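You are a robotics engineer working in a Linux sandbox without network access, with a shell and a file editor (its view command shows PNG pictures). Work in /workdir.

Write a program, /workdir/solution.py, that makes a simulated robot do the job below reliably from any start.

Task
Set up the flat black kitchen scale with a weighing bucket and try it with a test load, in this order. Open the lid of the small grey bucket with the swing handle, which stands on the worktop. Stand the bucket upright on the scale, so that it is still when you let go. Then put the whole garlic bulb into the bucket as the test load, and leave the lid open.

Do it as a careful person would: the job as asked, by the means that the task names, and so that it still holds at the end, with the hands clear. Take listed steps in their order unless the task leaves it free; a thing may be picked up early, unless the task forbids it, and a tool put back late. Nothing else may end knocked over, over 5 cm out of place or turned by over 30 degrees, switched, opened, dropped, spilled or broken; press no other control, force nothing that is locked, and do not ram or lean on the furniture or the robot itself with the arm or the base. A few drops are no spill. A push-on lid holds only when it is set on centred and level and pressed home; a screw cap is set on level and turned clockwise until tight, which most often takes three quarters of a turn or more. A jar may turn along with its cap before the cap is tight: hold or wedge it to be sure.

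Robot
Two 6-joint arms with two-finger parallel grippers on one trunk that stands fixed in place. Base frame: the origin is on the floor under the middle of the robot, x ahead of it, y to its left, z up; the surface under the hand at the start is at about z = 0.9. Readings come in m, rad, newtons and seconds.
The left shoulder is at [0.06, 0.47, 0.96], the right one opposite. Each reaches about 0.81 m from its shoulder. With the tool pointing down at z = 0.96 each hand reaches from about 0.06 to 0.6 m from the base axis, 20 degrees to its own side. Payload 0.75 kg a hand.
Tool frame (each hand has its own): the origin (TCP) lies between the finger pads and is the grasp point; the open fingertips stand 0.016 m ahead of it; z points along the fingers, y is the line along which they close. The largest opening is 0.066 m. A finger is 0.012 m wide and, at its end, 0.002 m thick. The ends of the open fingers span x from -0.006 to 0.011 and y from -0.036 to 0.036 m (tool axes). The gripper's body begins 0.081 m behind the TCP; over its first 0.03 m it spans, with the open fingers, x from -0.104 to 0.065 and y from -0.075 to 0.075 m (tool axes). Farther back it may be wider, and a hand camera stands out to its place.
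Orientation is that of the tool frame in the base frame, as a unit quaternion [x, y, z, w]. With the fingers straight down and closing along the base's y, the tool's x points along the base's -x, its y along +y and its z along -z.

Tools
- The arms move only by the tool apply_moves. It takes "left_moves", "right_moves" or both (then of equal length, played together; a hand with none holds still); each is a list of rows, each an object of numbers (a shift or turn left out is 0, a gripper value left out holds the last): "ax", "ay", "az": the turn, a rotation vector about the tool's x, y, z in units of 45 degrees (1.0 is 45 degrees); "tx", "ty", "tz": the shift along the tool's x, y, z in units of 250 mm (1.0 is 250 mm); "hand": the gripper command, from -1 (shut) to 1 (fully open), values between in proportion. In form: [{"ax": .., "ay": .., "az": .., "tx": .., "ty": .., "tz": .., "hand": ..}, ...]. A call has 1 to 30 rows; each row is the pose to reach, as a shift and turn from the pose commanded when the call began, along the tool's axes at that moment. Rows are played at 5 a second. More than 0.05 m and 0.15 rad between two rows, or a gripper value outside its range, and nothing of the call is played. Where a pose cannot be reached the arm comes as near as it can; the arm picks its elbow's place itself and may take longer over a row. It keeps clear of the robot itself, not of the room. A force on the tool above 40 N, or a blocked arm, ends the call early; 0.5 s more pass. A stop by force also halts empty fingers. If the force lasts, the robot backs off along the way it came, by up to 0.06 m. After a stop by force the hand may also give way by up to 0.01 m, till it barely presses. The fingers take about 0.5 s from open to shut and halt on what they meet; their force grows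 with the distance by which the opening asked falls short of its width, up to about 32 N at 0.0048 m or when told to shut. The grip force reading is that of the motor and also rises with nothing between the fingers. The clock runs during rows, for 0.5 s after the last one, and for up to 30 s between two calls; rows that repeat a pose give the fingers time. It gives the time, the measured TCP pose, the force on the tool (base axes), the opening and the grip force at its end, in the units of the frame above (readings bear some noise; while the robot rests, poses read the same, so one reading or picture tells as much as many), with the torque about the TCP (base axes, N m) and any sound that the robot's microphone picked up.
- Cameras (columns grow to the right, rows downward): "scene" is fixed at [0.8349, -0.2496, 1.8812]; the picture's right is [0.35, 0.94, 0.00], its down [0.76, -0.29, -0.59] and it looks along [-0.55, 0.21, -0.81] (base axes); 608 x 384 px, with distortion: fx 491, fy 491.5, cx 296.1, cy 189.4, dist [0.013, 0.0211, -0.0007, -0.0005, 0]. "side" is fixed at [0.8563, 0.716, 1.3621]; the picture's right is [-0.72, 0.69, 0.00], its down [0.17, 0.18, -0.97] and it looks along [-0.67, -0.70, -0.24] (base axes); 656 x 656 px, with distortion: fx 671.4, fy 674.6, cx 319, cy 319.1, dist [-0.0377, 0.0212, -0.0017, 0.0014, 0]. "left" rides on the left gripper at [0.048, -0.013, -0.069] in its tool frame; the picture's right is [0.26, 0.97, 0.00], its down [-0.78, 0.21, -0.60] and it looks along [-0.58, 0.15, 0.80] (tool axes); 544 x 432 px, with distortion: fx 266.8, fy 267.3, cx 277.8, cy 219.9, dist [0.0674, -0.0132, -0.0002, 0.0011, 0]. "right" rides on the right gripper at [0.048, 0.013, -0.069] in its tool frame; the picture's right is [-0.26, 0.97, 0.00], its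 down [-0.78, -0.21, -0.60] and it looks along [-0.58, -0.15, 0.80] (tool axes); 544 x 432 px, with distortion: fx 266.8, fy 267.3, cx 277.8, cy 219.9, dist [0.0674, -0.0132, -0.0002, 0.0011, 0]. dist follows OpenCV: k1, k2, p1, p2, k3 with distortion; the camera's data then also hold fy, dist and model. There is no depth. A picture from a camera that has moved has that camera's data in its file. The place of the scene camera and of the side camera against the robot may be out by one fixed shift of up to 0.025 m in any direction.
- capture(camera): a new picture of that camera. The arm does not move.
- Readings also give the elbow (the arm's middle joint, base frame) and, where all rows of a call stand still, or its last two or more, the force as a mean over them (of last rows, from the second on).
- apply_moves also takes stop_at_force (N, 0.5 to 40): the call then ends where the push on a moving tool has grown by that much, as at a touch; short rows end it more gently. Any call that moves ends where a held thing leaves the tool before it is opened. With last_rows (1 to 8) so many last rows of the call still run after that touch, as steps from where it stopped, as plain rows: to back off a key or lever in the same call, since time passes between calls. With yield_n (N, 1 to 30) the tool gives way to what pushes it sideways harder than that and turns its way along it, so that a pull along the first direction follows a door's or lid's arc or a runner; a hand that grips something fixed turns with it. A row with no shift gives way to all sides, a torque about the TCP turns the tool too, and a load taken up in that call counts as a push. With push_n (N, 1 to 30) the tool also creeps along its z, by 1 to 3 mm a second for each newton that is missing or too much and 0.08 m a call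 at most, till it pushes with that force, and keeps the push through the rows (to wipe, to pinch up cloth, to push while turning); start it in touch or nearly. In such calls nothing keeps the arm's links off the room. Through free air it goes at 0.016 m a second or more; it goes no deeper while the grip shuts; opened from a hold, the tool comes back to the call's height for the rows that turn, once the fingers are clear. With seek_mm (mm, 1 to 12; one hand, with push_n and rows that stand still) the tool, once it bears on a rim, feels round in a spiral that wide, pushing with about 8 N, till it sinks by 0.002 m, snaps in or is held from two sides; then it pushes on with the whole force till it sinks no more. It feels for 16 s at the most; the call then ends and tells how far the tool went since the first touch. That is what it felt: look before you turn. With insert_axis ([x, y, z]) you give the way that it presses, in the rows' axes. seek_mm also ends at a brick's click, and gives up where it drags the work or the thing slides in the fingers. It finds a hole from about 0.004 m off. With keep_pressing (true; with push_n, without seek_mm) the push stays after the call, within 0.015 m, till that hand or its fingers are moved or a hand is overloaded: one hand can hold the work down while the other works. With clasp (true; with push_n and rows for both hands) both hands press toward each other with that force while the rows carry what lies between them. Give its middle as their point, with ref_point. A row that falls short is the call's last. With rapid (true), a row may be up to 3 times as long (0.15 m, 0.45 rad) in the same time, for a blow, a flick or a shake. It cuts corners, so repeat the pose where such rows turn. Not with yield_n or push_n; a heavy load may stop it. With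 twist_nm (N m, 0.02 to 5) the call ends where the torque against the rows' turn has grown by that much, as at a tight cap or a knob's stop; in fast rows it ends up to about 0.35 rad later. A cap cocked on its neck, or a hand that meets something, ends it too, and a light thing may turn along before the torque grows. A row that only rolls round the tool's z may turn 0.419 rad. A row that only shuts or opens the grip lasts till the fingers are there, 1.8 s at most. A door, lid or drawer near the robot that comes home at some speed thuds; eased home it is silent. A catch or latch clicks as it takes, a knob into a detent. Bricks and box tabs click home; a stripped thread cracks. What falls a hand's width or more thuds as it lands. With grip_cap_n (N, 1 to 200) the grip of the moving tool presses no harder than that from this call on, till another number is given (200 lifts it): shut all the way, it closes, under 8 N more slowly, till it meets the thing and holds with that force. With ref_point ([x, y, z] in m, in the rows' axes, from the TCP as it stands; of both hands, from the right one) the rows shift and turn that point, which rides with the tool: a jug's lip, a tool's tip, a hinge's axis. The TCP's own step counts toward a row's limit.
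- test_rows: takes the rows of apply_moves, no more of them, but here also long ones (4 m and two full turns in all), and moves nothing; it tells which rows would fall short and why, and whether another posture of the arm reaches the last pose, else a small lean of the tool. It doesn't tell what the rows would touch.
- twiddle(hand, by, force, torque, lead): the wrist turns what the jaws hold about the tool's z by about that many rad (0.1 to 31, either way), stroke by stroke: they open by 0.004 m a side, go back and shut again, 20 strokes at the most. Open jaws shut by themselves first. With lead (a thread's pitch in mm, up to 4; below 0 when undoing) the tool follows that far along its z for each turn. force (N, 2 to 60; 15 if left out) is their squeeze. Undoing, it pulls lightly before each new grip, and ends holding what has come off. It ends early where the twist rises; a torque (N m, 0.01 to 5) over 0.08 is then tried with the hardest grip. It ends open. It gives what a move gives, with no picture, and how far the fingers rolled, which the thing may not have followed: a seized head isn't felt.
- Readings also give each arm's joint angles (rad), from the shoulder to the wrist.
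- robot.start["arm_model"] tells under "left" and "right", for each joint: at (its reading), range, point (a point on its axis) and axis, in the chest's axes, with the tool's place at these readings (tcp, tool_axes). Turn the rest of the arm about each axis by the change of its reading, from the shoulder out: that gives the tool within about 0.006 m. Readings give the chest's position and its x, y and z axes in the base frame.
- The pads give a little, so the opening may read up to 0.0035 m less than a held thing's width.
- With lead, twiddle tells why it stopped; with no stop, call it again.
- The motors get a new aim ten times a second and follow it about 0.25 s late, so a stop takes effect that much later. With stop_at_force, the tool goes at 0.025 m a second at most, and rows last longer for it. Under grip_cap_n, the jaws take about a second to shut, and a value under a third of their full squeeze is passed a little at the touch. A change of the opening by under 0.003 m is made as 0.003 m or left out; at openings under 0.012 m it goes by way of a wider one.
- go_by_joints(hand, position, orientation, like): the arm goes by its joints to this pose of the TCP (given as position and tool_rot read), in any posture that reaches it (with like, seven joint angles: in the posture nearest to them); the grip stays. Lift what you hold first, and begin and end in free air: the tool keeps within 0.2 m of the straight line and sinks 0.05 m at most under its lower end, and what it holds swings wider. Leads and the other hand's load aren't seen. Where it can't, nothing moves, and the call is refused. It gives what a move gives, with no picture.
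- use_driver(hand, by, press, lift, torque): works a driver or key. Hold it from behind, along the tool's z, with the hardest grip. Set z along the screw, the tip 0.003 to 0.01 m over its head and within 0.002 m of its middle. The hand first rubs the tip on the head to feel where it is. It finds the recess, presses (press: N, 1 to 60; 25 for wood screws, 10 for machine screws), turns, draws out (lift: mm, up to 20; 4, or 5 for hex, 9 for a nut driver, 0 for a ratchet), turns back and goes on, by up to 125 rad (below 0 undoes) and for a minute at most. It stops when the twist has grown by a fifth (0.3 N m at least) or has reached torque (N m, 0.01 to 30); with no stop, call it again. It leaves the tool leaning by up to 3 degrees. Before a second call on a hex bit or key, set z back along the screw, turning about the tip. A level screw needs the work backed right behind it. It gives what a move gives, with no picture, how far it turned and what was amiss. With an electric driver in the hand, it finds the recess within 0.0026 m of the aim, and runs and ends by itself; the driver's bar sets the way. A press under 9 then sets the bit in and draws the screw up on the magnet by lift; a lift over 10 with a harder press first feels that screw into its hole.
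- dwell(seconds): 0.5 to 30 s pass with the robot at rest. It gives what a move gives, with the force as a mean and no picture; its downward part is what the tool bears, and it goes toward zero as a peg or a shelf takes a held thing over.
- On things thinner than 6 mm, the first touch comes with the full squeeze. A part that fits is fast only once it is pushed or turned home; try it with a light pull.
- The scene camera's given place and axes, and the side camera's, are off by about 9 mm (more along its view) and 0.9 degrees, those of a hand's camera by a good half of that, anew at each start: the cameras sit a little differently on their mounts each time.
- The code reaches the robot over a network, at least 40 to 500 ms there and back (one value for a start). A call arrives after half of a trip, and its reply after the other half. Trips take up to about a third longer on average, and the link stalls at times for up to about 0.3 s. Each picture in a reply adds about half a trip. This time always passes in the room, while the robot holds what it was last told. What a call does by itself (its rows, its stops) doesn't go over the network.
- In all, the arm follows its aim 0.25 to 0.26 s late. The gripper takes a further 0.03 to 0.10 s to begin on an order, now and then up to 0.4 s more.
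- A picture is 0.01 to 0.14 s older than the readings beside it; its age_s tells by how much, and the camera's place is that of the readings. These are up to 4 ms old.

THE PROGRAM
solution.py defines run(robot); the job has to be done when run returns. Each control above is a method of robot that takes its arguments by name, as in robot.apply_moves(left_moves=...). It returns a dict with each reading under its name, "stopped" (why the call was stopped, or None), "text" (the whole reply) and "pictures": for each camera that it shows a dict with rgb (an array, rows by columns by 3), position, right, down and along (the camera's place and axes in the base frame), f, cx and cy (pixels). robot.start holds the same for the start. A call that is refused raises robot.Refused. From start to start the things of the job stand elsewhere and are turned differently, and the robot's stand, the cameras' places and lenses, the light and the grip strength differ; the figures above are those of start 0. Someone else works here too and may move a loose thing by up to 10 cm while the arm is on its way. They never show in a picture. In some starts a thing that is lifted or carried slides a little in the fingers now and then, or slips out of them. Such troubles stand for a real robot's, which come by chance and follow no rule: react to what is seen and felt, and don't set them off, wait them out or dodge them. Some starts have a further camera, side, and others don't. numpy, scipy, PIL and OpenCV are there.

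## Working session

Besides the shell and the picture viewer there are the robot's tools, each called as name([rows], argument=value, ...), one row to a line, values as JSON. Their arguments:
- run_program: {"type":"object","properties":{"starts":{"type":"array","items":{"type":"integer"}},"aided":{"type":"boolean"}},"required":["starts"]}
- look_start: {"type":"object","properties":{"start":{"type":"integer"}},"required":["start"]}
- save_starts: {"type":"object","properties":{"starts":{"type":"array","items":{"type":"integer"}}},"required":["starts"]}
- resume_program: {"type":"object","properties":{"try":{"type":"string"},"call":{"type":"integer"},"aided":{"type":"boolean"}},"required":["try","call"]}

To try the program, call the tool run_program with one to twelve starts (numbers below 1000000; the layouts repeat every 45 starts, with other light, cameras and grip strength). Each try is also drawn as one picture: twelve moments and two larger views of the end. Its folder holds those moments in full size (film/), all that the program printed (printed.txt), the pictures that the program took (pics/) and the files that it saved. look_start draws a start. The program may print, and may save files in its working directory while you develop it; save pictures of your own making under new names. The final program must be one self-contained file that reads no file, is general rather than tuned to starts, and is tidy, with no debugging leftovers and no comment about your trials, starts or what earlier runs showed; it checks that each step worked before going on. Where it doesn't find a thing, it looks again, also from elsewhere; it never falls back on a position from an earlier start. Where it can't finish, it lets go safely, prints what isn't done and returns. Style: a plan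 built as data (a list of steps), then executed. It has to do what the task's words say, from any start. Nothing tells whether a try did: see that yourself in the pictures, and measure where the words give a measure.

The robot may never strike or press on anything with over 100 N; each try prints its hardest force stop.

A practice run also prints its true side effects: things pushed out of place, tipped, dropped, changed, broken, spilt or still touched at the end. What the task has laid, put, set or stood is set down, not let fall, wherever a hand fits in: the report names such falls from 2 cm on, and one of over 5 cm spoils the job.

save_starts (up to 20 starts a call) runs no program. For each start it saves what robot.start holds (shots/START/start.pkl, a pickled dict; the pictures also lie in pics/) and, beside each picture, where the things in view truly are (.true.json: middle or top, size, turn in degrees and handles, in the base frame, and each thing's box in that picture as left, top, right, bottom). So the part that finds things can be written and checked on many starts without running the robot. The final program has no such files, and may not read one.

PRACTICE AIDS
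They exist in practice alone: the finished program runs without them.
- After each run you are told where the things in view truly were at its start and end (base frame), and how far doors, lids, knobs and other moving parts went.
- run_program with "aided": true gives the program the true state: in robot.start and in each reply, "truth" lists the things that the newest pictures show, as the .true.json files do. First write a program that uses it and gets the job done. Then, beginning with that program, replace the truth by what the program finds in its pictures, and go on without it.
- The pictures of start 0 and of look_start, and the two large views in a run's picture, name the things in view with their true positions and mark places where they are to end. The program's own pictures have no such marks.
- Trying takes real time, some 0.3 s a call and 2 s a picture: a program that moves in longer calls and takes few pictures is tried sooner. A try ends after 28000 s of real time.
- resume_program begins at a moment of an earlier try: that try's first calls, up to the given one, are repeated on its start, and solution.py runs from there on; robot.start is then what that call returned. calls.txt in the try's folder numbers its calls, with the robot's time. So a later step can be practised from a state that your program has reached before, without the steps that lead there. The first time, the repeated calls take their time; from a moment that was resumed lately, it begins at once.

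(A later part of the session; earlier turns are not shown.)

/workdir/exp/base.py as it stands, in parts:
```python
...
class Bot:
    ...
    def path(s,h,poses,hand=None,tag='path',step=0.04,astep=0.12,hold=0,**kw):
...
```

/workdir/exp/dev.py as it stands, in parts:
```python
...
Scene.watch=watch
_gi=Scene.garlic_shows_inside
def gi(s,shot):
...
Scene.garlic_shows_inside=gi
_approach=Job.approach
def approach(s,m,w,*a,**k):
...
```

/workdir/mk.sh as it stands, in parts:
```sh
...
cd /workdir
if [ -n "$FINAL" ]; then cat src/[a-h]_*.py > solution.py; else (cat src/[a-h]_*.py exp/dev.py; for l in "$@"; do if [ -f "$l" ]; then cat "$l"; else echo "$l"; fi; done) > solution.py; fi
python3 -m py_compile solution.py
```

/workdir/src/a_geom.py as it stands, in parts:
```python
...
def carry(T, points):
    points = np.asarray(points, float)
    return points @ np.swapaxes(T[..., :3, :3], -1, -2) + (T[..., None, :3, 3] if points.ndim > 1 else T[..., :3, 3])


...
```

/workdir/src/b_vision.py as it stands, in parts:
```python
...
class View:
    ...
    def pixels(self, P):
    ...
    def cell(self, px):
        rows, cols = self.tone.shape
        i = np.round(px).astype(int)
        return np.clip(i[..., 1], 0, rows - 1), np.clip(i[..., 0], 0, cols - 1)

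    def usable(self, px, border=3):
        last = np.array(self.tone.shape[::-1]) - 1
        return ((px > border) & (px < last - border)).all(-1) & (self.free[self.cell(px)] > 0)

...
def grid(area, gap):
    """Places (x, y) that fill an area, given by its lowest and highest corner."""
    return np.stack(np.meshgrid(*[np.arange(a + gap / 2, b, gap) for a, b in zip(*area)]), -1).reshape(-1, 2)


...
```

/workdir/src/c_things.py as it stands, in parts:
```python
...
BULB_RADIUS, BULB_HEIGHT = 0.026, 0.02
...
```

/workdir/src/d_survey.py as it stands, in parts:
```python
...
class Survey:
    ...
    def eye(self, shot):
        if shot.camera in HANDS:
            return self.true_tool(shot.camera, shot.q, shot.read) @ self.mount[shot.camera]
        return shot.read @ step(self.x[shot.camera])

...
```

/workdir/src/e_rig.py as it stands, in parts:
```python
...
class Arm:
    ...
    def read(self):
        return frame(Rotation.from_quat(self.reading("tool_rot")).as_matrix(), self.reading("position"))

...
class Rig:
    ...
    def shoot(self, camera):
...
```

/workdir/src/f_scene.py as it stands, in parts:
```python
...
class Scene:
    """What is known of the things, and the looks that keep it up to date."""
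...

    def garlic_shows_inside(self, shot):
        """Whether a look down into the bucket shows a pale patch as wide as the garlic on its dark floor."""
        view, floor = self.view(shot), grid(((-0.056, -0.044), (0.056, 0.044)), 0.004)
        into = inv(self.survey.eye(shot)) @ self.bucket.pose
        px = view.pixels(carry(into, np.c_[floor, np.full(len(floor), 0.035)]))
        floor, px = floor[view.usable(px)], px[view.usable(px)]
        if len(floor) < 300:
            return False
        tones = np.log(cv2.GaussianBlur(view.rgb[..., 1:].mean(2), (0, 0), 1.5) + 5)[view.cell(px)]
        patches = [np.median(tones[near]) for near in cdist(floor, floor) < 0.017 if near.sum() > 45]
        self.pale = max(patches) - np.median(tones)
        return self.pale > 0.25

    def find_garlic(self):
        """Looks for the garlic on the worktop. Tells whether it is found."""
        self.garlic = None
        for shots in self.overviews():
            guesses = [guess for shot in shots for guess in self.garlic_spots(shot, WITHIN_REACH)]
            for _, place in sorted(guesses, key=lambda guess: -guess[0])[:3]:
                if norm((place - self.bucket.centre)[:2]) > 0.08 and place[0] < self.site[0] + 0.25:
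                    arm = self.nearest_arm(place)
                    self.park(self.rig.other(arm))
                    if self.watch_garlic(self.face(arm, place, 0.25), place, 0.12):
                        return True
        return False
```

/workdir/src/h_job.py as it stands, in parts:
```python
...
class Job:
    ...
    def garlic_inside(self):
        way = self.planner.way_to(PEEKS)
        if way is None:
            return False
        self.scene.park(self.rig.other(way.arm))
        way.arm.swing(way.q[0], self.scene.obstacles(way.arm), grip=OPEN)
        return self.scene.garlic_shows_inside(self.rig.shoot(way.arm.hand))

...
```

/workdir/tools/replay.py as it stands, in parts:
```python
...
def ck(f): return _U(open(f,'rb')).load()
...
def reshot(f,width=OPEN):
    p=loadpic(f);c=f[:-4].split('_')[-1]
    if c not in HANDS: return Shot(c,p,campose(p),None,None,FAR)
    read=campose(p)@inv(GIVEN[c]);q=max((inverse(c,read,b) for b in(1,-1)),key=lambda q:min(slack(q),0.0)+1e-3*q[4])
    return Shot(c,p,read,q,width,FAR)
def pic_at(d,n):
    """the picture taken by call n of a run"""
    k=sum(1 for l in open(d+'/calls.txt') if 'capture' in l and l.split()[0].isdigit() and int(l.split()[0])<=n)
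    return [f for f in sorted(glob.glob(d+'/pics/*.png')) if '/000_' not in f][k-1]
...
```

```bash
cd /workdir && cat src/e_rig.py src/g_moves.py
```

```text
# ---------------------------------------------------------------- room for the arms

FINGER_BALLS = np.array([[0.003, 0.001, 0.011, 0.006], [0.002, 0.004, 0, 0.009], [0.001, 0.008, -0.016, 0.013],
                         [0, 0.013, -0.04, 0.021], [0, 0.015, -0.065, 0.025]])
BODY_BALLS = np.array([[0, y, -0.1, 0.028] for y in (-0.055, -0.02, 0.02, 0.055)] + [
    [-0.075, 0, -0.105, 0.036], [-0.04, 0, -0.12, 0.03], [0.045, 0, -0.088, 0.025],
    [0, 0, -0.145, 0.048], [0, 0, -0.2, 0.048]])
FINGERS = 2 * len(FINGER_BALLS)


def balls_at(centres, radius):
    return np.concatenate([centres, np.broadcast_to(radius, centres.shape[:-1])[..., None]], -1)


def arm_balls(hand, q, width):
    """Balls (x, y, z, radius) that fill an arm: fingers, the gripper's body, forearm, upper arm."""
    elbow, wrist, T = links(hand, q)
    finger = FINGER_BALLS + [0, width / 2, 0, 0]
    grip = np.vstack([finger, finger * [1, -1, 1, 1], BODY_BALLS])
    bones = [np.linspace(wrist, elbow, 7, axis=-2)[..., 1:, :], np.linspace(elbow, SHOULDER[hand], 7, axis=-2)[..., 1:4, :]]
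    return np.concatenate([balls_at(carry(T, grip[:, :3]), grip[:, 3]), *(balls_at(b, 0.042) for b in bones)], -2)


def outside(a, b):
    return np.hypot(np.maximum(a, 0), np.maximum(b, 0)) + np.minimum(np.maximum(a, b), 0)


class Box:
    """A box in the frame T, its upright edges rounded by corner."""

    def __init__(self, low, high, T=np.eye(4), corner=0.0):
        self.low, self.high, self.into, self.corner = np.array(low), np.array(high), inv(T), corner

    def gap(self, balls):
        P = carry(self.into, balls[..., :3])
        x, y, z = np.moveaxis(np.maximum(self.low - P, P - self.high) + [self.corner, self.corner, 0], -1, 0)
        return (outside(outside(x, y) - self.corner, z) - balls[..., 3]).min(-1)


class Balls:
    def __init__(self, balls):
        self.balls = balls.reshape(-1, 4)

    def gap(self, balls):
        gaps = (cdist(balls[..., :3].reshape(-1, 3), self.balls[:, :3]) - self.balls[:, 3]).min(1)
        return (gaps.reshape(balls.shape[:-1]) - balls[..., 3]).min(-1)


def clearance(balls, obstacles):
    return np.min([np.ones(balls.shape[:-2])] + [thing.gap(balls) for thing in obstacles], 0)


def between(a, b, gap):
    """Even steps from a (left out) to b."""
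    return np.linspace(a, b, int(np.abs(b - a).max() / gap) + 2)[1:]


def joint_way(corners):
    """Small steps through joint readings. Where the wrist passes straight, it alone moves."""
    stops = [corners[0]]
    for a, b in zip(corners, corners[1:]):
        if a[4] * b[4] < 0:
            straight, bend = a + (b - a) * a[4] / (a[4] - b[4]), np.copysign(0.3, a[4]) * np.eye(6)[4]
            stops += [straight + bend, straight - bend]
        stops.append(b)
    return np.vstack([between(a, b, 0.02) for a, b in zip(stops, stops[1:])])


def line(A, B):
    """Poses along the straight way from A (left out) to B."""
    turn = twist(inv(A) @ B)
    n = int(max(norm(turn[:3]) / 0.005, norm(turn[3:]) / 0.03)) + 1
    return [blend(A, B, (k + 1) / n) for k in range(n)]


# ---------------------------------------------------------------- moving and looking

class Trouble(Exception):
    """A step can't go on as planned."""


class Arm:
    """Moves one arm by true poses. It keeps track of the commanded pose, and leads the command by
    what the joints will trail through friction and weight. load: the radius of what it carries;
    engaged: while the hand is at a thing, the opening with which to leave it; bend: the least bend of
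    the elbow to plan with, since at a stretched elbow the joints' friction reads as a high force."""

    def __init__(self, rig, hand):
        self.rig, self.hand = rig, hand
        self.way, self.trim = np.zeros(6), np.zeros(6)
        self.home = self.goal = self.q
        self.aim, self.load, self.engaged, self.bend = self.read, 0.0, None, 0.5

    def reading(self, name):
        return self.rig.readings[self.hand + "_" + name]

    @property
    def read(self):
        return frame(Rotation.from_quat(self.reading("tool_rot")).as_matrix(), self.reading("position"))

    @property
    def q(self):
        rough = np.delete(self.reading("joint angles"), 2)
        fine = inverse(self.hand, self.read, rough[4])
        return fine if np.abs(fine - rough).max() < 0.05 else rough

    @property
    def pose(self):
        return self.rig.survey.true_tool(self.hand, self.q, self.read)

    @property
    def width(self):
        return self.reading("width")

    @property
    def parked(self):
        return np.abs(self.goal - self.home).max() < 0.1

    def balls(self, q=None, width=None):
        """The arm's balls at some joint readings, the last one for what it holds."""
        q = (self.q if q is None else q) + self.rig.survey.x[self.hand][:6]
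        balls = arm_balls(self.hand, q, self.width if width is None else width)
        held = balls_at(forward(self.hand, q)[..., None, :3, 3], self.load)
        return np.concatenate([balls, held], -2) if self.load else balls

    def joints(self, T, bent=None):
        return self.rig.survey.joints_for(self.hand, T, self.goal[4] if bent is None else bent)

    def command(self, q):
        elbow, wrist, T = links(self.hand, q)
        out = rz(SENSE[self.hand] * q[0])[:, 0]
        weight = (8.8 * elbow + 9.3 * wrist + 8.8 * carry(T, [0, 0, -0.125]) - 26.9 * SHOULDER[self.hand]) @ out
        lead = self.way * [0.002, 0.007 + 0.001 * abs(weight), 0.005, 0.004, 0.004, 0.004]
        return forward(self.hand, q + lead + self.trim - [0, 0.0023 * weight, 0, 0, 0, 0])

    def play(self, path, pace=0.04, rest=0, grip=None, **options):
        """Runs through joint readings, by up to pace metres a row."""
        poses = [self.aim]
        for q in path:
            self.way, self.goal = np.clip(self.way + (q - self.goal) / 0.004, -1, 1), q
            poses += line(poses[-1], self.command(q))
        rows = [self.aim]
        for T, after in zip(poses[1:], poses[2:]):
            ahead = twist(inv(rows[-1]) @ after)
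            if norm(ahead[:3]) > pace or norm(ahead[3:]) > 3 * pace:
                rows.append(T)
        rows = rows[1:] + [poses[-1]] * (1 + rest)
        for first in range(0, len(rows), 30):
            self.send(rows[first:first + 30], grip, **options)

    def send(self, poses, grip=None, **options):
        rows = [twist(inv(self.aim) @ T) / ([0.25] * 3 + [np.pi / 4] * 3) for T in poses]
        rows = [dict(zip(("tx", "ty", "tz", "ax", "ay", "az"), row.tolist())) for row in rows]
        if grip is not None:
            rows = [dict(row, hand=2 * grip / OPEN - 1) for row in rows]
        self.rig.readings = self.rig.robot.apply_moves(**{self.hand + "_moves": rows}, **options)
        why, self.aim = self.rig.readings["stopped"], poses[-1]
        if why:
            self.resume()
            self.aim = self.read
            if "force" in why and self.goal[2] < 1.1:
                self.bend = min(self.bend + 0.04, 0.7)
            raise Trouble("the " + self.hand + " arm was " + why)

    def resume(self):
        """Goes on from where the arm is, not from where it was meant to be."""
        self.goal, self.way = self.q, np.zeros(6)

    def grip(self, width, **options):
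        self.send([self.aim] * 3, width, **options)

    def pinch(self, force, least, most, what):
        self.grip(0, grip_cap_n=force)
        if not least < self.width < most:
            raise Trouble("the fingers missed the " + what)

    def withdraw(self):
        """Lets go of what the hand is at, and goes straight back from it."""
        if self.engaged is not None:
            self.grip(self.engaged, grip_cap_n=200)
            self.engaged = None
            self.send([backed(self.aim, by, by / 5) for by in np.linspace(0.01, 0.07, 7)])
            self.resume()

    def glide(self, *poses, **options):
        """Straight from pose to pose."""
        here = self.rig.survey.true_tool(self.hand, self.goal, forward(self.hand, self.goal))
        path = self.joints(np.array([T for A, B in zip((here,) + poses, poses) for T in line(A, B)]))
        if slack(path).min() < -0.2 or np.abs(np.diff([self.goal, *path], axis=0)).max() > 0.6:
            raise Trouble("the " + self.hand + " arm can't follow a straight way")
        self.play(path, **options)
        if np.abs(self.q - self.goal).max() > 0.3:
            self.resume()

    def settle(self, T, within=0.0015, tries=3):
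        """Corrects what the arm rests off the pose T, in free air."""
        for _ in range(tries):
            self.trim, self.goal = self.trim + self.goal - self.q, self.q
            if norm(twist(inv(T) @ self.pose) * [1, 1, 1, 0.05, 0.05, 0.05]) < within:
                break
            self.glide(T)

    def route(self, goal, obstacles, room=0.03):
        """Joint readings that lead to goal and keep off the obstacles, or None."""
        start, rng = self.goal, np.random.default_rng(1)
        ends = [(q, clearance(self.balls(q, OPEN), obstacles) - 0.003) for q in (start, goal)]

        def through(*corners):
            path = joint_way(corners)
            need = np.min([gap + 0.05 * np.abs(path[::3] - q).max(1) for q, gap in ends], 0)
            clear = clearance(self.balls(path[::3], OPEN), obstacles) > np.minimum(need, room)
            return path if clear.all() else None

        path = through(start, goal)
        for wide in np.linspace(0.1, 0.9, 300):
            if path is not None:
                break
            raised = rng.normal(size=6) * wide * [0.6, 0.5, 0.5, 0.5, 0.7, 0.3] - [0, wide / 2, 0, 0, 0, 0]
            corners = np.clip(np.array([start, goal]) + raised, LOW + 0.15, HIGH - 0.15)
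            if slack(corners, self.bend + 0.2).min() > 0.05:
                path = through(start, *corners, goal)
        return path

    def swing(self, goal, obstacles, **options):
        """Through free air to the joint readings goal."""
        path = self.route(goal, obstacles)
        if path is None:
            raise Trouble("the " + self.hand + " arm finds no free way")
        self.trim, self.engaged = np.zeros(6), None
        self.play(path, rest=1, **options)
        if np.abs(self.q - goal).max() > 0.3:
            self.resume()
            raise Trouble("the " + self.hand + " arm took another posture")


class Rig:
    def __init__(self, robot):
        self.robot, self.readings, self.survey = robot, robot.start, Survey()
        self.arms = {hand: Arm(self, hand) for hand in HANDS}
        self.fixed = [camera for camera in FIXED_CAMERAS if camera in robot.start["pictures"]]
        for hand, arm in self.arms.items():
            self.survey.mount[hand] = find_mount(View(self.shoot(hand).picture), hand, arm.width)

    def other(self, arm):
        return self.arms[HANDS[arm.hand == HANDS[0]]]

    def shoot(self, camera):
        picture = self.robot.capture(camera=camera)["pictures"][camera]
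        if camera in HANDS:
            arm = self.arms[camera]
            return Shot(camera, picture, arm.read, arm.q, arm.width, self.other(arm).balls())
        axes = Rotation.from_matrix(np.column_stack([picture["right"], picture["down"], picture["along"]]))
        balls = np.vstack([arm.balls() for arm in self.arms.values()])
        return Shot(camera, picture, frame(axes.as_matrix(), picture["position"]), None, None, balls)


# ---------------------------------------------------------------- the ways to do each move

class Moves:
    """Ways to do one move: for each its tool poses in the thing's frame, from the pose to look from on,
    and a cost. width: the fingers' opening on the way."""

    def __init__(self, ways, width):
        paths, costs = zip(*ways)
        self.paths, self.costs, self.width = np.array(paths), np.array(costs), width


def at_tip(point, R, side=0.0):
    """The tool frame with a fingertip at point; side: that tip's place along the tool's y."""
    return frame(R, point - R @ [0.0036, side, 0.0155])


def handle_swings():
    """The shut fingers reach under one of the handle's arms and take it over the lid."""
    for side, skew, tilt, roll in product((-1, 1), (-15, 0, 15, 30, 42), (45, 60, 72), (0, 90, 180, 270)):
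        R = tool((90 + side * (90 + skew)) * DEG, tilt * DEG, roll * DEG)
        arc = [at_tip(carry(handle_frame(a * DEG), [side * 0.076, 0, 0.086]), R) for a in np.linspace(122, -60, 12)]
        yield ([backed(arc[0], 0.11, 0.03), backed(arc[0], 0.045), *arc, backed(arc[-1], 0.05, 0.04)],
               0.003 * abs(skew - 5) + 0.003 * abs(tilt - 60))


def lid_pries():
    """The nearly shut fingers go between the tab and the handle's crossbar."""
    for skew, roll in product(range(-32, 33, 8), (-1, 1)):
        R = tool((skew - 90) * DEG, 85 * DEG, roll * 90 * DEG)
        T = at_tip([0, 0.072 + 0.004 * abs(np.sin(skew * DEG)), 0.154], R, 0.003 * np.sign(R[2, 1]))
        yield [backed(T, 0.09, 0.035), backed(T, 0.05, 0.003), backed(T, 0.022), T], 0.005 * abs(skew)


def lid_lifts():
    """The lower of the open fingers goes under the tab and takes the lid past upright."""
    for skew, roll in product(range(-45, 46, 9), (-1, 1)):
        R = tool((skew - 90) * DEG, 80 * DEG, roll * 90 * DEG)
        tips = [[0, 0.068, 0.162], *(carry(lid_frame(a * DEG), [0, 0.067 - 0.017 * min(1, a / 90), 0.16])
                                     for a in np.linspace(6, 100, 14)), [0, -0.03, 0.295]]
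        arc = [at_tip(tip, R, -OPEN / 2 * np.sign(R[2, 1])) for tip in tips]
        yield [backed(arc[0], 0.09, 0.01), backed(arc[0], 0.025), *arc, backed(arc[-1], 0.04)], 0.003 * abs(skew)


def handle_pinches(angle):
    """The fingers take the hanging handle from above and below, by an arm or by the crossbar."""
    holds = [(side * HANDLE_SIDE, 0.074, 90 + side * (90 - skew), skew) for side in (-1, 1) for skew in (-12, 10, 32)]
    holds += [(x, HANDLE_LENGTH, 90 + skew, skew) for x, skew in ((-0.03, -40), (0, -20), (0, 0), (0, 20), (0.03, 40))]
    for (x, z, azimuth, skew), tilt, roll in product(holds, (72, 80, 88), (-1, 1)):
        T = frame(tool(np.sign(angle) * azimuth * DEG, tilt * DEG, roll * 90 * DEG),
                  carry(handle_frame(angle), [x, 0, z]) + [0, 0, 0.002]) @ shift(-0.003, 0, -0.002)
        yield [backed(T, 0.1, 0.04), backed(T, 0.04), T], 0.001 * abs(skew) + 0.005 * abs(tilt - 84)


def lid_pinches():
    """The fingers take the raised lid by its faces, over the bucket's middle, with the camera above it."""
    for slant, face in product((-22, 0, 22, 44, 60, 75, 88), (-1, 1)):
        along, normal = np.array([face * np.sin(slant * DEG), -np.cos(slant * DEG), 0]), np.array([0, 0, face])
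        T = lid_frame(RAISED) @ frame(np.column_stack([np.cross(normal, along), normal, along]),
                                      [-0.013 * along[0] ** 5, 0.045 + 0.005 * along[0] ** 4, 0.1656])
        yield [backed(T, 0.12 + 0.03 * abs(along[0])), backed(T, 0.06 + 0.04 * abs(along[0])), T], 0.0008 * abs(slant)


def bulb_grasps():
    for azimuth, tilt, roll in product(range(0, 360, 20), (10, 22, 34, 46), (0, 180)):
        T = frame(tool(azimuth * DEG, tilt * DEG, roll * DEG), [0, 0, 0.003])
        yield [backed(T, 0.11), backed(T, 0.05), T, backed(T, 0, 0.08)], 0.003 * abs(tilt - 22)


def bulb_drops():
    """The fingers go as deep into the mouth as the gripper's body lets them."""
    for azimuth, tilt, roll, z in product(range(0, 360, 20), range(12, 73, 12), (0, 180), np.arange(0.12, 0.225, 0.013)):
        R, past = tool(azimuth * DEG, tilt * DEG, roll * DEG), np.interp(z, (0.16, 0.21), (1, -0.3))
        T = frame(R, [0.018 * past * R[0, 2], 0.012 * past * R[1, 2] + 0.005, z])
        yield [backed(T, 0.03, 0.25 - z), backed(T, 0, 0.228 - z), T], 3 * (z - 0.12)


def peeks():
    """The hand's camera looks down into the open bucket."""
    for azimuth, tilt, z, short in product(range(0, 360, 20), range(25, 66, 10), (0.27, 0.3, 0.33), (0, 0.025, 0.05)):
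        R = tool(azimuth * DEG, tilt * DEG, np.pi)
        eye = np.array([0, 0, z]) - short * rz(azimuth * DEG)[:, 0]
        yield [frame(R, eye - R @ [0.048, 0, -0.069])], 3 * short + 0.003 * abs(tilt - 35)


SWINGS, PRIES, LIFTS = Moves(handle_swings(), 0), Moves(lid_pries(), 0.006), Moves(lid_lifts(), OPEN)
HANDLE_PINCHES = {angle: Moves(handle_pinches(angle), 0.036) for angle in (BACK, FRONT)}
LID_PINCHES, GRASPS, DROPS = Moves(lid_pinches(), 0.044), Moves(bulb_grasps(), OPEN), Moves(bulb_drops(), OPEN)
PEEKS = Moves(peeks(), OPEN)

Way = namedtuple("Way", "merit spare arm q index")
AMPLE, ENOUGH, SCANT = 0.35, 0.14, 0.03


def postures(arms, paths, laden=False):
    """For each arm and bend of its wrist: the joint readings along paths, and the least slack on each.
    laden: the arm bears the bucket, which raises its friction."""
    for arm, bent in product(arms, (1, -1)):
        q = arm.joints(paths, bent)
        jumps = np.abs(np.diff(q, axis=-2)).max((-1, -2), initial=0)
        yield arm, q, np.minimum(np.minimum(slack(q, arm.bend + 0.28 * laden).min(-1), 1.1 - jumps), AMPLE)


def reach(arms, moves, places):
    """For each of some places of the thing, the merit of the best way by the joints' slack alone."""
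    paths = moves.paths[:, np.linspace(0, moves.paths.shape[1] - 1, 6).round().astype(int)]
    return np.max([(spare - moves.costs).max(-1) for _, _, spare in postures(arms, places[:, None, None] @ paths)], 0)


def choose(arms, paths, costs, width, obstacles, touched=(), touching=slice(None), laden=False):
    """The best way along one of some paths, or None. The arm keeps off the obstacles; all but its
    fingers keep off the touched ones, at the poses picked by touching."""
    best = None
    for arm, q, spare in postures(arms, paths, laden):
        merit = spare - costs - 0.01 * np.abs(q[:, 0] - arm.goal).max(1)
        able = np.flatnonzero(spare > SCANT)
        able = able[np.argsort(-merit[able])[:1500]]
        if len(able):
            balls = arm.balls(q[able], width)
            gap = np.minimum(clearance(balls[:, :, FINGERS:], obstacles).min(1) - 0.004,
                             clearance(balls[:, :, :FINGERS], obstacles).min(1) + 0.002)
            gap = np.minimum(gap, clearance(balls[:, touching, FINGERS:], touched).min(1))
            merit = np.where(gap > 0.004, merit[able] - 8 * np.maximum(0.02 - gap, 0), -np.inf)
            i = able[merit.argmax()]
            if merit.max() > (best.merit if best else -np.inf):
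                best = Way(merit.max(), spare[i], arm, q[i], i)
    return best


def turns(A, B):
    return wrap(heading(B[:, :3, 0]) - heading(A[:3, 0]))


def slides(A, B, n=11):
    """Poses of an upright thing that goes from A to each of B, at B's height."""
    t = np.linspace(0, 1, n)
    yaw = heading(A[:3, 0]) + turns(A, B)[:, None] * t
    return frame(rz(yaw), B[:, None, :3, 3] + (A[:3, 3] - B[:, None, :3, 3]) * [1, 1, 0] * (1 - t[:, None]))


def drag_costs(A, B, holds):
    """For each place B and each hold: the length of the drag, and how far the friction under the
    bucket would twist its handle in the fingers."""
    (dx, dy, _), spin = (B[:, :3, 3] - A[:3, 3]).T[..., None, None], 0.05 * turns(A, B)[:, None, None]
    x, y, _ = np.moveaxis(slides(A, B)[..., :3, :3] @ holds[:, :3, 3].T, 2, 0)
    length = np.hypot(np.hypot(dx, dy), spin)
    return (0.5 * length + 40 * np.maximum(np.abs(0.05 * spin - x * dy + y * dx) - 0.06 * length, 0)).mean(1)
```

```bash
cd /workdir && python3 - <<'EOF'
import re
p='src/f_scene.py'; s=open(p).read()
a=s.index('    def garlic_shows_inside'); b=s.index('    def find_garlic')
new='''    def pale_patch(self, shot):
        """How much paler than the floor around it a patch as wide as the garlic shows in the bucket."""
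        view, floor = self.view(shot), grid(((-0.07, -0.06), (0.07, 0.06)), 0.003)
        into = inv(self.survey.eye(shot)) @ self.bucket.pose
        px = view.pixels(carry(into, np.c_[floor, np.full(len(floor), BULB_HEIGHT)]))
        tones = np.log(cv2.GaussianBlur(view.rgb[..., 1:].mean(2), (0, 0), 1.5) + 5)[view.cell(px)]
        shown, contrasts = view.usable(px), [0.0]
        for radii in cdist(grid(((-0.036, -0.026), (0.036, 0.026)), 0.004), floor):
            disc, around = radii < 0.017, shown & (radii > 0.025) & (radii < 0.031)
            if shown[disc].mean() > 0.7 and around.sum() > 20:
                contrasts.append(np.median(tones[disc & shown]) - np.median(tones[around]))
        return max(contrasts)

'''
s=s[:a]+new+s[b:]
open(p,'w').write(s)
p='src/h_job.py'; s=open(p).read()
s=s.replace("return self.scene.garlic_shows_inside(self.rig.shoot(way.arm.hand))","return self.scene.pale_patch(self.rig.shoot(way.arm.hand)) > 0.45")
open(p,'w').write(s)
p='exp/dev.py'; s=open(p).read()
a=s.index('_gi=Scene'); b=s.index('_approach=')
s=s[:a]+'''_gi=Scene.pale_patch
def gi(s,shot):
    r=_gi(s,shot);print('   #%d peek %.2f'%(SPY.n,r));return r
Scene.pale_patch=gi
'''+s[b:]
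open(p,'w').write(s)
EOF
grep -n "BULB_HEIGHT\s*[,=]" src/*.py | head -3; grep -n "def cell" -A6 src/b_vision.py; grep -n "def usable" -A8 src/b_vision.py; cat tools/replay.py; cat tools/plan.sh; cat tools/lg.sh; ls tools exp
```

```text
src/c_things.py:64:BULB_RADIUS, BULB_HEIGHT = 0.026, 0.02
src/c_things.py:65:GARLIC = Shape([np.vstack([ring(r, r, r, z - BULB_HEIGHT, 7) for r, z in (
32:    def cell(self, px):
33-        rows, cols = self.tone.shape
34-        i = np.round(px).astype(int)
35-        return np.clip(i[..., 1], 0, rows - 1), np.clip(i[..., 0], 0, cols - 1)
36-
37-    def usable(self, px, border=3):
38-        last = np.array(self.tone.shape[::-1]) - 1
37:    def usable(self, px, border=3):
38-        last = np.array(self.tone.shape[::-1]) - 1
39-        return ((px > border) & (px < last - border)).all(-1) & (self.free[self.cell(px)] > 0)
40-
41-    def cover(self, P):
42-        """Leaves out what the convex body with the corners P (camera frame) hides."""
43-        hull = cv2.convexHull((P[:, :2] / np.maximum(P[:, 2:], 0.004)).astype(np.float32))[:, 0]
44-        rim = np.vstack([np.linspace(a, b, 30) for a, b in zip(hull, np.roll(hull, -1, 0))])
45-        rim = np.round(self.pixels(np.c_[rim, np.ones(len(rim))])).astype(np.int32)
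exec(open('/workdir/tools/lib2.py').read())
class _U(pickle.Unpickler):
    def persistent_load(s,k): return None if k in('NOPIC','SPY') else globals()[k]
def ck(f): return _U(open(f,'rb')).load()
def campose(p): return frame(Rotation.from_matrix(np.column_stack([p['right'],p['down'],p['along']])).as_matrix(),p['position'])
_d=shot(0)[0]
GIVEN={h:inv(frame(Rotation.from_quat(_d[h+'_tool_rot']).as_matrix(),_d[h+'_position']))@campose(_d['pictures'][h]) for h in HANDS}
FAR=np.array([[0,0,-9,0.01]])
def reshot(f,width=OPEN):
    p=loadpic(f);c=f[:-4].split('_')[-1]
    if c not in HANDS: return Shot(c,p,campose(p),None,None,FAR)
    read=campose(p)@inv(GIVEN[c]);q=max((inverse(c,read,b) for b in(1,-1)),key=lambda q:min(slack(q),0.0)+1e-3*q[4])
    return Shot(c,p,read,q,width,FAR)
def pic_at(d,n):
    """the picture taken by call n of a run"""
    k=sum(1 for l in open(d+'/calls.txt') if 'capture' in l and l.split()[0].isdigit() and int(l.split()[0])<=n)
    return [f for f in sorted(glob.glob(d+'/pics/*.png')) if '/000_' not in f][k-1]
def caps(d): return [int(l.split()[0]) for l in open(d+'/calls.txt') if 'capture' in l and l.split()[0].isdigit()]
def steps(d):
    """(name, first call, last call, job before, job after) for each step of a run"""
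    name=None;out=[]
    for l in open(d+'/log.txt'):
        if not l.startswith(' '): name=l.strip()
        elif ' clock ' in l: a=int(l.split()[0][1:])
        elif ' cpu ' in l: out.append((name,a,int(l.split()[0][1:])))
    return out
#!/bin/bash
cd /workdir; A=$1; B=$2; M=$(( (A+B)/2 ))
OMP_NUM_THREADS=1 python3 tools/t_plan.py $A $M $3 > /tmp/p1.txt 2>&1 & OMP_NUM_THREADS=1 python3 tools/t_plan.py $M $B $((${3:-0}+100)) > /tmp/p2.txt 2>&1; wait
cat /tmp/p1.txt /tmp/p2.txt | sed -E 's/\/[-0-9.]+//g; s/0\././g; s/ ~//g; s/([ABC][lr][-+]\([-.0-9]+) #[0-9]+/\1/g' | cut -c1-260
#!/usr/bin/env python3
"""one-screen log: steps, ways, troubles, stops, bad watches, errors against the truth, highest force"""
import sys,re,pickle,os,numpy as np
short={'find the th':'FIND',"turn the lid's":'DRAG1','swing':'SWING','spring':'PRY','open':'LIFT','turn the lid t':'DRAG2','stand':'CARRY','find the ga':'FINDG','put':'GARLIC','check':'CHECK'}
for d in sys.argv[1:]:
    M=[]
    if os.path.exists(d+'/moves.pkl'):
        with open(d+'/moves.pkl','rb') as f:
            try:
                while True: M.append(pickle.load(f))
            except EOFError: pass
    out='== '+d.split('/')[1];n0=0
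    for l in open(d+'/log.txt'):
        l=l.rstrip()
        if not l.startswith(' '): out+='\n '+next((v for k,v in short.items() if l.startswith(k)),l)
        elif ' clock ' in l: n0=int(l.split()[0][1:]);out+='#%d'%n0
        elif ' way ' in l and 'merit' in l: w=l.split();out+=' %s%s%s(%s)'%(w[1][0],w[1][-1],w[-1],w[3].replace('0.','.'))
        elif ' watch ' in l:
            w=l.split()
            if w[4]=='NO' or 'NEW' in l or (w[4]=='FEW' and w[2]=='bucket'): out+=' [%s %s %s %s %s %s%s]'%(w[0],w[2][0],w[3],w[4],'/'.join(w[5].split('/')[:2]).replace('0.','.'),w[w.index('moved')+1],'N' if 'NEW' in l else '')
        elif ' cpu ' in l:
            n=int(l.split()[0][1:]);F=[np.linalg.norm(m[3][:3]) for m in M if n0<m[0]<=n]
            if F: out+=' F%d'%max(F)
            m=re.search(r'est (\S+) (\S+) (\S+) tab (\S+) lid (\S+) handle (\S+) \| TRUE (\S+) (\S+) (\S+) tab (\S+) tilt (\S+) lid (\S+) handle (\S+)',l)
            if m:
                g=m.groups();e=1000*np.hypot(float(g[0])-float(g[6]),float(g[1])-float(g[7]));a=(float(g[3])-float(g[9])+180)%360-180
                if e>5 or abs(a)>3: out+=' ERR %dmm %d°'%(e,a)
                if g[10]!='0': out+=' TILT '+g[10]
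                if g[11]!='None' and abs(float(g[4])-float(g[11]))>1.7: out+=' LID %s true %s'%(g[4],g[11])
                if g[12]!='None' and abs(float(g[5])+float(g[12]))>4: out+=' HANDLE %s true %s'%(g[5],g[12])
        elif ' rows ' in l: pass
        else: out+=' {'+re.sub(r'\s+',' ',l.strip().split('(the read')[0])[:110]+'}'
    print(out.replace('\n',';'))
exp:
base.py
bot2.py
dev.py
dev_old.py
e1.py
e2.py
e3.py
e4.py
e5.py
fric.py
fric2.py
fric3.py
mot.py
vis.py
x1.py
x2.py
x3.py
x4.py
x5.py
x6.py
x7.py
x8.py
x9.py

tools:
bench.py
bundle.py
cal_caddy.py
cal_fing.py
cal_scale.py
cal_scale2.py
crop.py
errmodel.py
errmodel2.py
fitall.py
lag.py
lay.py
lg.sh
lib.py
lib2.py
mkbench.py
mock.py
mont.py
plan.sh
replay.py
showfix.py
sub.py
summ.py
t_find.py
t_garlic.py
t_plan.py
t_survey.py
t_sweep.py
v.py
zoomtab.py
```

```bash
cd /workdir && cat src/c_things.py; cat exp/mock*.py 2>/dev/null | head -150
```

```text
# ---------------------------------------------------------------- the things

WORKTOP = 0.9


def ring(a, b, r, z, n=6):
    """Corners of a level rectangle of half sides a and b, rounded by r."""
    t = np.linspace(0, np.pi / 2, n)
    return np.vstack([np.c_[sx * (a - r) + r * np.cos(t + k * np.pi / 2), sy * (b - r) + r * np.sin(t + k * np.pi / 2),
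                            np.full(n, z)] for k, (sx, sy) in enumerate([(1, 1), (-1, 1), (-1, -1), (1, -1)])])


def block(xs, ys, zs):
    return np.array([[x, y, z] for x in xs for y in ys for z in zs], float)


# The bucket's frame: origin under its middle, x along the lid's hinge, y toward the lid's tab.
RIM, LID_TOP, HINGE, PIVOT = 0.158, 0.1714, np.array([0, -0.07, 0.159]), np.array([0, 0, 0.13])
FOOT_RADIUS, HANDLE_SIDE, HANDLE_LENGTH = 0.07, 0.092, 0.1023
SHUT, AJAR, RAISED = 0.0, 2.6 * DEG, 108 * DEG
BACK, FRONT = 94 * DEG, -94 * DEG


def lid_frame(angle):
    return frame(rx(angle), HINGE) @ shift(*-HINGE)


def handle_frame(angle):
    """z runs from the pivot to the crossbar; the angle counts from upright toward the hinge."""
    return frame(rx(angle), PIVOT)


def bucket_shape(lid, handle):
    """Parts: wall, rim, lid, tab, the handle's two arms and crossbar and, with the lid up, the mouth."""
    wall = np.vstack([ring(0.0644, 0.0514, 0.0336, 0.001), ring(0.0761, 0.0634, 0.0341, 0.1488)])
    rim = np.vstack([ring(0.083, 0.07, 0.0404, z) for z in (0.1488, RIM)])
    slab = np.vstack([ring(0.0841 - d, 0.0711 - d, 0.04 - d, z) for d, z in (
        (0.0041, 0.1598), (0.0012, 0.161), (0, 0.1639), (0, 0.1673), (0.0012, 0.1702), (0.0041, LID_TOP))])
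    tab = np.vstack([block((-0.0336, 0.0336), (0.068, 0.0759), (0.1607, 0.1677)),
                     block((-0.0336, 0.0336), (0.0779,), (0.1627, 0.1657))])
    strips = [block((s * 0.0902, s * 0.094), (-0.0061, 0.0061), (-0.0047, 0.09)) for s in (-1, 1)]
    strips.append(block((-0.08, 0.08), (-0.0061, 0.0061), (0.1004, 0.1042)))
    parts = [wall, rim] + [carry(lid_frame(lid), p) for p in (slab, tab)]
    parts += [carry(handle_frame(handle), p) for p in strips]
    top = np.vstack([ring(0.06, 0.048, 0.03, LID_TOP, 2), ring(0.03, 0.02, 0.01, LID_TOP, 1)])
    faces = np.vstack([carry(lid_frame(lid), top), ring(0.067, 0.054, 0.034, 0.035, 3),
                       ring(0.071, 0.058, 0.034, 0.08, 3)])
    sign, shortest = [0, 0, 0, 0, 1, 1, 1, 0], [0, 0, 0, 0, 0.02, 0.02, 0.02, 0]
    if lid > 25 * DEG:
        parts.append(np.vstack([ring(0.074, 0.061, 0.032, RIM + z) for z in (0, 0.0002)]))
    return Shape(parts, sign[:len(parts)], shortest[:len(parts)], faces)



# The scale's frame: origin under the middle of its pan, x away from the display.
PAN = 0.018
SCALE = Shape([np.vstack([ring(0.109, 0.084, 0.0185, z) for z in (0.0105, PAN)]) - [0.018, 0, 0],
               np.vstack([ring(0.097, 0.072, 0.015, z) for z in (0.002, 0.0105)]) - [0.018, 0, 0],
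               block((-0.1165, -0.092), (-0.03, 0.03), (PAN, PAN + 0.0002))],
              sign=[1, 1, -1], faces=block((-0.07, -0.03, 0.01, 0.05), (-0.06, -0.02, 0.02, 0.06), (PAN,)))

# The garlic's frame: origin in the middle of the bulb.
BULB_RADIUS, BULB_HEIGHT = 0.026, 0.02
GARLIC = Shape([np.vstack([ring(r, r, r, z - BULB_HEIGHT, 7) for r, z in (
    (0.012, 0.001), (0.021, 0.005), (0.026, 0.012), (0.027, 0.018), (0.024, 0.025), (0.016, 0.032), (0.007, 0.038))])],
    sign=-1)
```

```bash
cd /workdir && sed -i 's/np.full(len(floor), BULB_HEIGHT)\]/np.full(len(floor), BULB_HEIGHT + 0.008)]/' src/f_scene.py && cat tools/lib2.py | head -40 && cat > /tmp/t_peek.py <<'EOF'
exec(open('/workdir/tools/replay.py').read())
for d in sorted(glob.glob('/workdir/runs/02[456]_*')):
    if not os.path.exists(d+'/log.txt'): continue
    L=open(d+'/log.txt').read().split('\n')
    cks=sorted(glob.glob(d+'/ck*.pkl'))
    for i,l in enumerate(L):
        if ' peek ' in l:
            n=int(l.split()[0][1:]);empty=any('empty' in x for x in L[max(0,i-3):i])
            f=[c for c in cks if int(c[-7:-4])<=n][-1]
            job=ck(f)[2]
            print(d[-11:],n,'empty' if empty else 'full ','%.2f'%job.scene.pale_patch(reshot(pic_at(d,n))))
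EOF
OMP_NUM_THREADS=1 python3 /tmp/t_peek.py; ./tools/plan.sh 0 35 | grep -v "^$" | tail -40
```

```text
import json,glob,sys,pickle,time,os
for _f in sorted(glob.glob('/workdir/src/[a-h]_*.py')): exec(compile(open(_f).read(),_f,'exec'))
np.set_printoptions(precision=4,suppress=True,linewidth=170)
def shot(s):
    d=pickle.load(open(f'/workdir/shots/{s}/start.pkl','rb'));T={}
    for f in glob.glob(f'/workdir/shots/{s}/pics/*.true.json'):
        for t in json.load(open(f))['things']: T.setdefault(t['name'],t)
    return d,T
def loadpic(f):
    p=json.load(open(f[:-4]+'.json'));p['rgb']=cv2.imread(f)[:,:,::-1].copy();return p
def tile(ims,cols,out='/workdir/view/a.png'):
    ims=list(ims)
    while len(ims)%cols: ims.append(np.zeros_like(ims[0]))
    cv2.imwrite(out,np.vstack([np.hstack(ims[i:i+cols]) for i in range(0,len(ims),cols)]))
def draw(view,T,sh,k=1,im=None,col=(0,255,0),gap=3):
    if im is None: im=cv2.resize(view.rgb[:,:,::-1],None,fx=k,fy=k,interpolation=cv2.INTER_CUBIC)
    px=view.pixels(carry(T,sh.points(sh.outline(view,T,gap=gap))));px=px[view.usable(px)]
    for p in px: cv2.circle(im,tuple(np.round((p+0.5)*k-0.5).astype(int)),1 if k>1 else 0,col,-1)
    return im,px
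def cropto(im,px,k,size=400):
    c=(px.min(0)+px.max(0))/2*k;r=(px.max(0)-px.min(0)).max()*0.6*k
    M=np.array([[1,0,r-c[0]],[0,1,r-c[1]]])*size/(2*r);return cv2.warpAffine(im,M,(size,size),flags=cv2.INTER_AREA)
026_start16 121 empty 0.27
026_start16 140 full  1.05
026_start18 136 empty 0.29
026_start18 158 full  0.72
026_start21 126 empty 0.26
026_start21 147 full  0.76
026_start26 137 empty 0.31
026_start26 161 full  0.91
026_start29 127 empty 0.15
026_start29 148 full  0.83
Traceback (most recent call last):
  File "/workdir/tools/t_plan.py", line 53, in <module>
    t=time.time();ok=go(W,S,g);print(s,'OK' if ok else 'FAIL','tab%d'%(heading(W[:3,1])/DEG),*LOG,'%ds'%(time.time()-t),flush=True)
                    ~^^^^^^^
  File "/workdir/tools/t_plan.py", line 42, in go
    st.do(job)
   ~~~~^^^^^
  File "/workdir/src/h_job.py", line 384, in check_result
    if not self.garlic_inside() and scene.find_garlic():
          ~~~~~~~~~~~~~~~~~^^
  File "/workdir/src/h_job.py", line 331, in garlic_inside
    return self.scene.pale_patch(self.rig.shoot(way.arm.hand)) > .45
          ~~~~~~~~~~~~~~~~~~~~^^^^^^^^^^^^^^^^^^^^^^^^^^^^^^
  File "/workdir/src/f_scene.py", line 287, in pale_patch
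    view, floor = self.view(shot), grid(((-.07, -.06), (.07, .06)), .003)
                 ~~~~~~~~^^^^^^
  File "/workdir/src/f_scene.py", line 106, in view
    view, into = View(shot.picture, warmth), inv(self.survey.eye(shot))
                      ^^^^^^^^^^^^
AttributeError: 'NoneType' object has no attribute 'picture'
Traceback (most recent call last):
  File "/workdir/tools/t_plan.py", line 53, in <module>
    t=time.time();ok=go(W,S,g);print(s,'OK' if ok else 'FAIL','tab%d'%(heading(W[:3,1])/DEG),*LOG,'%ds'%(time.time()-t),flush=True)
                    ~^^^^^^^
  File "/workdir/tools/t_plan.py", line 42, in go
    st.do(job)
   ~~~~^^^^^
  File "/workdir/src/h_job.py", line 384, in check_result
    if not self.garlic_inside() and scene.find_garlic():
          ~~~~~~~~~~~~~~~~~^^
  File "/workdir/src/h_job.py", line 331, in garlic_inside
    return self.scene.pale_patch(self.rig.shoot(way.arm.hand)) > .45
          ~~~~~~~~~~~~~~~~~~~~^^^^^^^^^^^^^^^^^^^^^^^^^^^^^^
  File "/workdir/src/f_scene.py", line 287, in pale_patch
    view, floor = self.view(shot), grid(((-.07, -.06), (.07, .06)), .003)
                 ~~~~~~~~^^^^^^
  File "/workdir/src/f_scene.py", line 106, in view
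    view, into = View(shot.picture, warmth), inv(self.survey.eye(shot))
                      ^^^^^^^^^^^^
AttributeError: 'NoneType' object has no attribute 'picture'
```

```bash
cd /workdir && cat tools/t_plan.py; cat tools/mock.py | head -60
```

```text
exec(open('tools/lib2.py').read())
import io,contextlib
LOG=[]
class Fake:
    def __init__(s): s.start={'pictures':{'scene':0}}
def put(R,h,q,w):
    T=forward(h,q);R.update({h+'_position':T[:3,3],h+'_tool_rot':Rotation.from_matrix(T[:3,:3]).as_quat(),h+'_joint angles':np.insert(q,2,0),h+'_width':w})
def init(s,robot):
    s.readings={};s.survey=Survey();s.fixed=['scene']
    for h in HANDS:
        put(s.readings,h,np.array([0,-.335,1.587,0,1.9,0]),.066);k=SENSE[h];a,r=unit([-.578,-k*.155,.801]),unit([-k*.259,.966,0]);r=unit(r-a*(a@r));s.survey.mount[h]=frame(np.column_stack([r,np.cross(a,r),a]),[.047,k*.0132,-.0695])
    s.arms={h:Arm(s,h) for h in HANDS}
Rig.__init__=init;Rig.shoot=lambda s,c:None
def play(s,path,pace=.04,rest=0,grip=None,**o):
    if path[-1][4]*s.goal[4]<0: LOG.append('~')
    s.goal=path[-1];put(s.rig.readings,s.hand,s.goal,s.width if grip is None else grip)
Arm.play=play
Arm.grip=lambda s,w,**o:put(s.rig.readings,s.hand,s.goal,w if w or not o else .054 if o['grip_cap_n']<100 else .012)
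def watch(s,t,shot,states=None):
    if states and STEP[0] in('swing_handle','pry_lid','raise_lid'): t.state=states[-1]
    return True
Scene.watch=watch;Job.see_hold=Job.check_catch=lambda s,a:setattr(s.bucket,'state',(max(AJAR,s.bucket.state[0]),s.bucket.state[1]));Scene.watch_garlic=Scene.garlic_shows_inside=lambda s,*a:True
STEP=[0];ap=Job.approach
NAMES={id(SWINGS):'A',id(PRIES):'B',id(LIFTS):'C',id(LID_PINCHES):'D',id(HANDLE_PINCHES[BACK]):'E',id(HANDLE_PINCHES[FRONT]):'Ef'}
def approach(s,m,w):
    if w: LOG.append('%s%s%s(%.2f%s)'%(NAMES[id(m)],w.arm.hand[0],'+-'[int(w.q[0,4]<0)],w.merit,' e%.2f'%w.q[:,2].min() if m is LID_PINCHES else ''))
    return ap(s,m,w)
Job.approach=approach
def go(W,S,g):
    job=Job(Fake());sc=job.scene;sc.site=S[:2,3];sc.expect(sc.scale,S);sc.expect(sc.bucket,W);sc.garlic=g;job.calibrated=True;tries=Counter();del LOG[:]
    while True:
        st=next((x for x in PLAN if not x.done(job)),None)
        if st is None: return True
        if tries[st.what]==4: return False
        tries[st.what]+=1;STEP[0]=st.do.__name__;job.states=[job.bucket.state]
        try:
            if STEP[0]=='load_garlic':
                a=job.planner.way_to_grasp(job.bucket.pose);b=a and job.planner.way_to_drop(job.bucket.pose,a.arm)
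                if b: LOG.append('F(%.2f) G(%.2f z%.3f)'%(a.merit,b.merit,DROPS.paths[b.index,2,2,3]))
            if STEP[0]=='check_result':
                a=job.planner.way_to(PEEKS);LOG.append('P'+(a.arm.hand[0]+'%.2f'%a.merit if a else '?'))
            st.do(job)
            if STEP[0] in('drag_bucket','carry_bucket'): P=job.bucket.pose;LOG.append('->%.2f,%.2f,%d'%(*(P[:2,3]-sc.site),heading(P[:3,1])/DEG))
        except Trouble as t: LOG.append('!'+str(t))
rng=np.random.default_rng(int(sys.argv[3]) if len(sys.argv)>3 else 0)
for s in range(int(sys.argv[1]),int(sys.argv[2])):
    d,T=shot(s%35);c=T['food waste caddy'];W=standing(*c['centre'][:2],(c['yaw']+180)*DEG,.9);S=standing(*T['kitchen scale pan']['top'][:2],0,.9);g=np.r_[T['garlic bulb']['centre'][:2],.92]
    if s>=35:
        while True:
            X=standing(*(W[:2,3]+rng.uniform(-.07,.07,2)),rng.uniform(0,7),.9);o=X[:2,3]-S[:2,3]
            if -.16<o[0]<.13 and -.33<o[1]<-.165: break
        W=X;g[:2]+=rng.uniform(-.05,.05,2);g[1]=max(g[1],S[1,3]+.12)
    t=time.time();ok=go(W,S,g);print(s,'OK' if ok else 'FAIL','tab%d'%(heading(W[:3,1])/DEG),*LOG,'%ds'%(time.time()-t),flush=True)
exec(open('tools/lib2.py').read())
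import io,contextlib
LOG=[]
class Fake:
    def __init__(s): s.start={'pictures':{'scene':0}}
def put(R,h,q,w):
    T=forward(h,q);R.update({h+'_position':T[:3,3],h+'_tool_rot':Rotation.from_matrix(T[:3,:3]).as_quat(),h+'_joint angles':np.insert(q,2,0),h+'_width':w})
def init(s,robot):
    s.readings={};s.survey=Survey();s.fixed=['scene']
    for h in HANDS:
        put(s.readings,h,np.array([0,-.335,1.587,0,1.9,0]),.066);k=SENSE[h];a,r=unit([-.578,-k*.155,.801]),unit([-k*.259,.966,0]);r=unit(r-a*(a@r));s.survey.mount[h]=frame(np.column_stack([r,np.cross(a,r),a]),[.047,k*.0132,-.0695])
    s.arms={h:Arm(s,h) for h in HANDS}
Rig.__init__=init;Rig.shoot=lambda s,c:None
def play(s,path,pace=.04,rest=0,grip=None,**o):
    if path[-1][4]*s.goal[4]<0: LOG.append('~')
    s.goal=path[-1];put(s.rig.readings,s.hand,s.goal,s.width if grip is None else grip)
Arm.play=play
Arm.grip=lambda s,w,**o:put(s.rig.readings,s.hand,s.goal,w if w or not o else .054 if o['grip_cap_n']<100 else .012)
def watch(s,t,shot,states=None):
    if states and STEP[0] in('swing_handle','pry_lid','raise_lid'): t.state=states[-1]
    return True
Scene.watch=watch;Job.hold_seen=lambda s,a,h:h;Scene.watch_garlic=lambda s,*a:True
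STEP=[0];ap=Job.approach
NAMES={id(SWINGS):'A',id(PRIES):'B',id(LIFTS):'C',id(LID_PINCHES):'D',id(HANDLE_PINCHES[BACK]):'E',id(HANDLE_PINCHES[FRONT]):'Ef'}
def approach(s,m,w):
    if w: LOG.append('%s%s%s(%.2f/%.2f #%d)'%(NAMES[id(m)],w.arm.hand[0],'+-'[int(w.q[0,4]<0)],w.merit,w.spare,w.index))
    return ap(s,m,w)
Job.approach=approach
```

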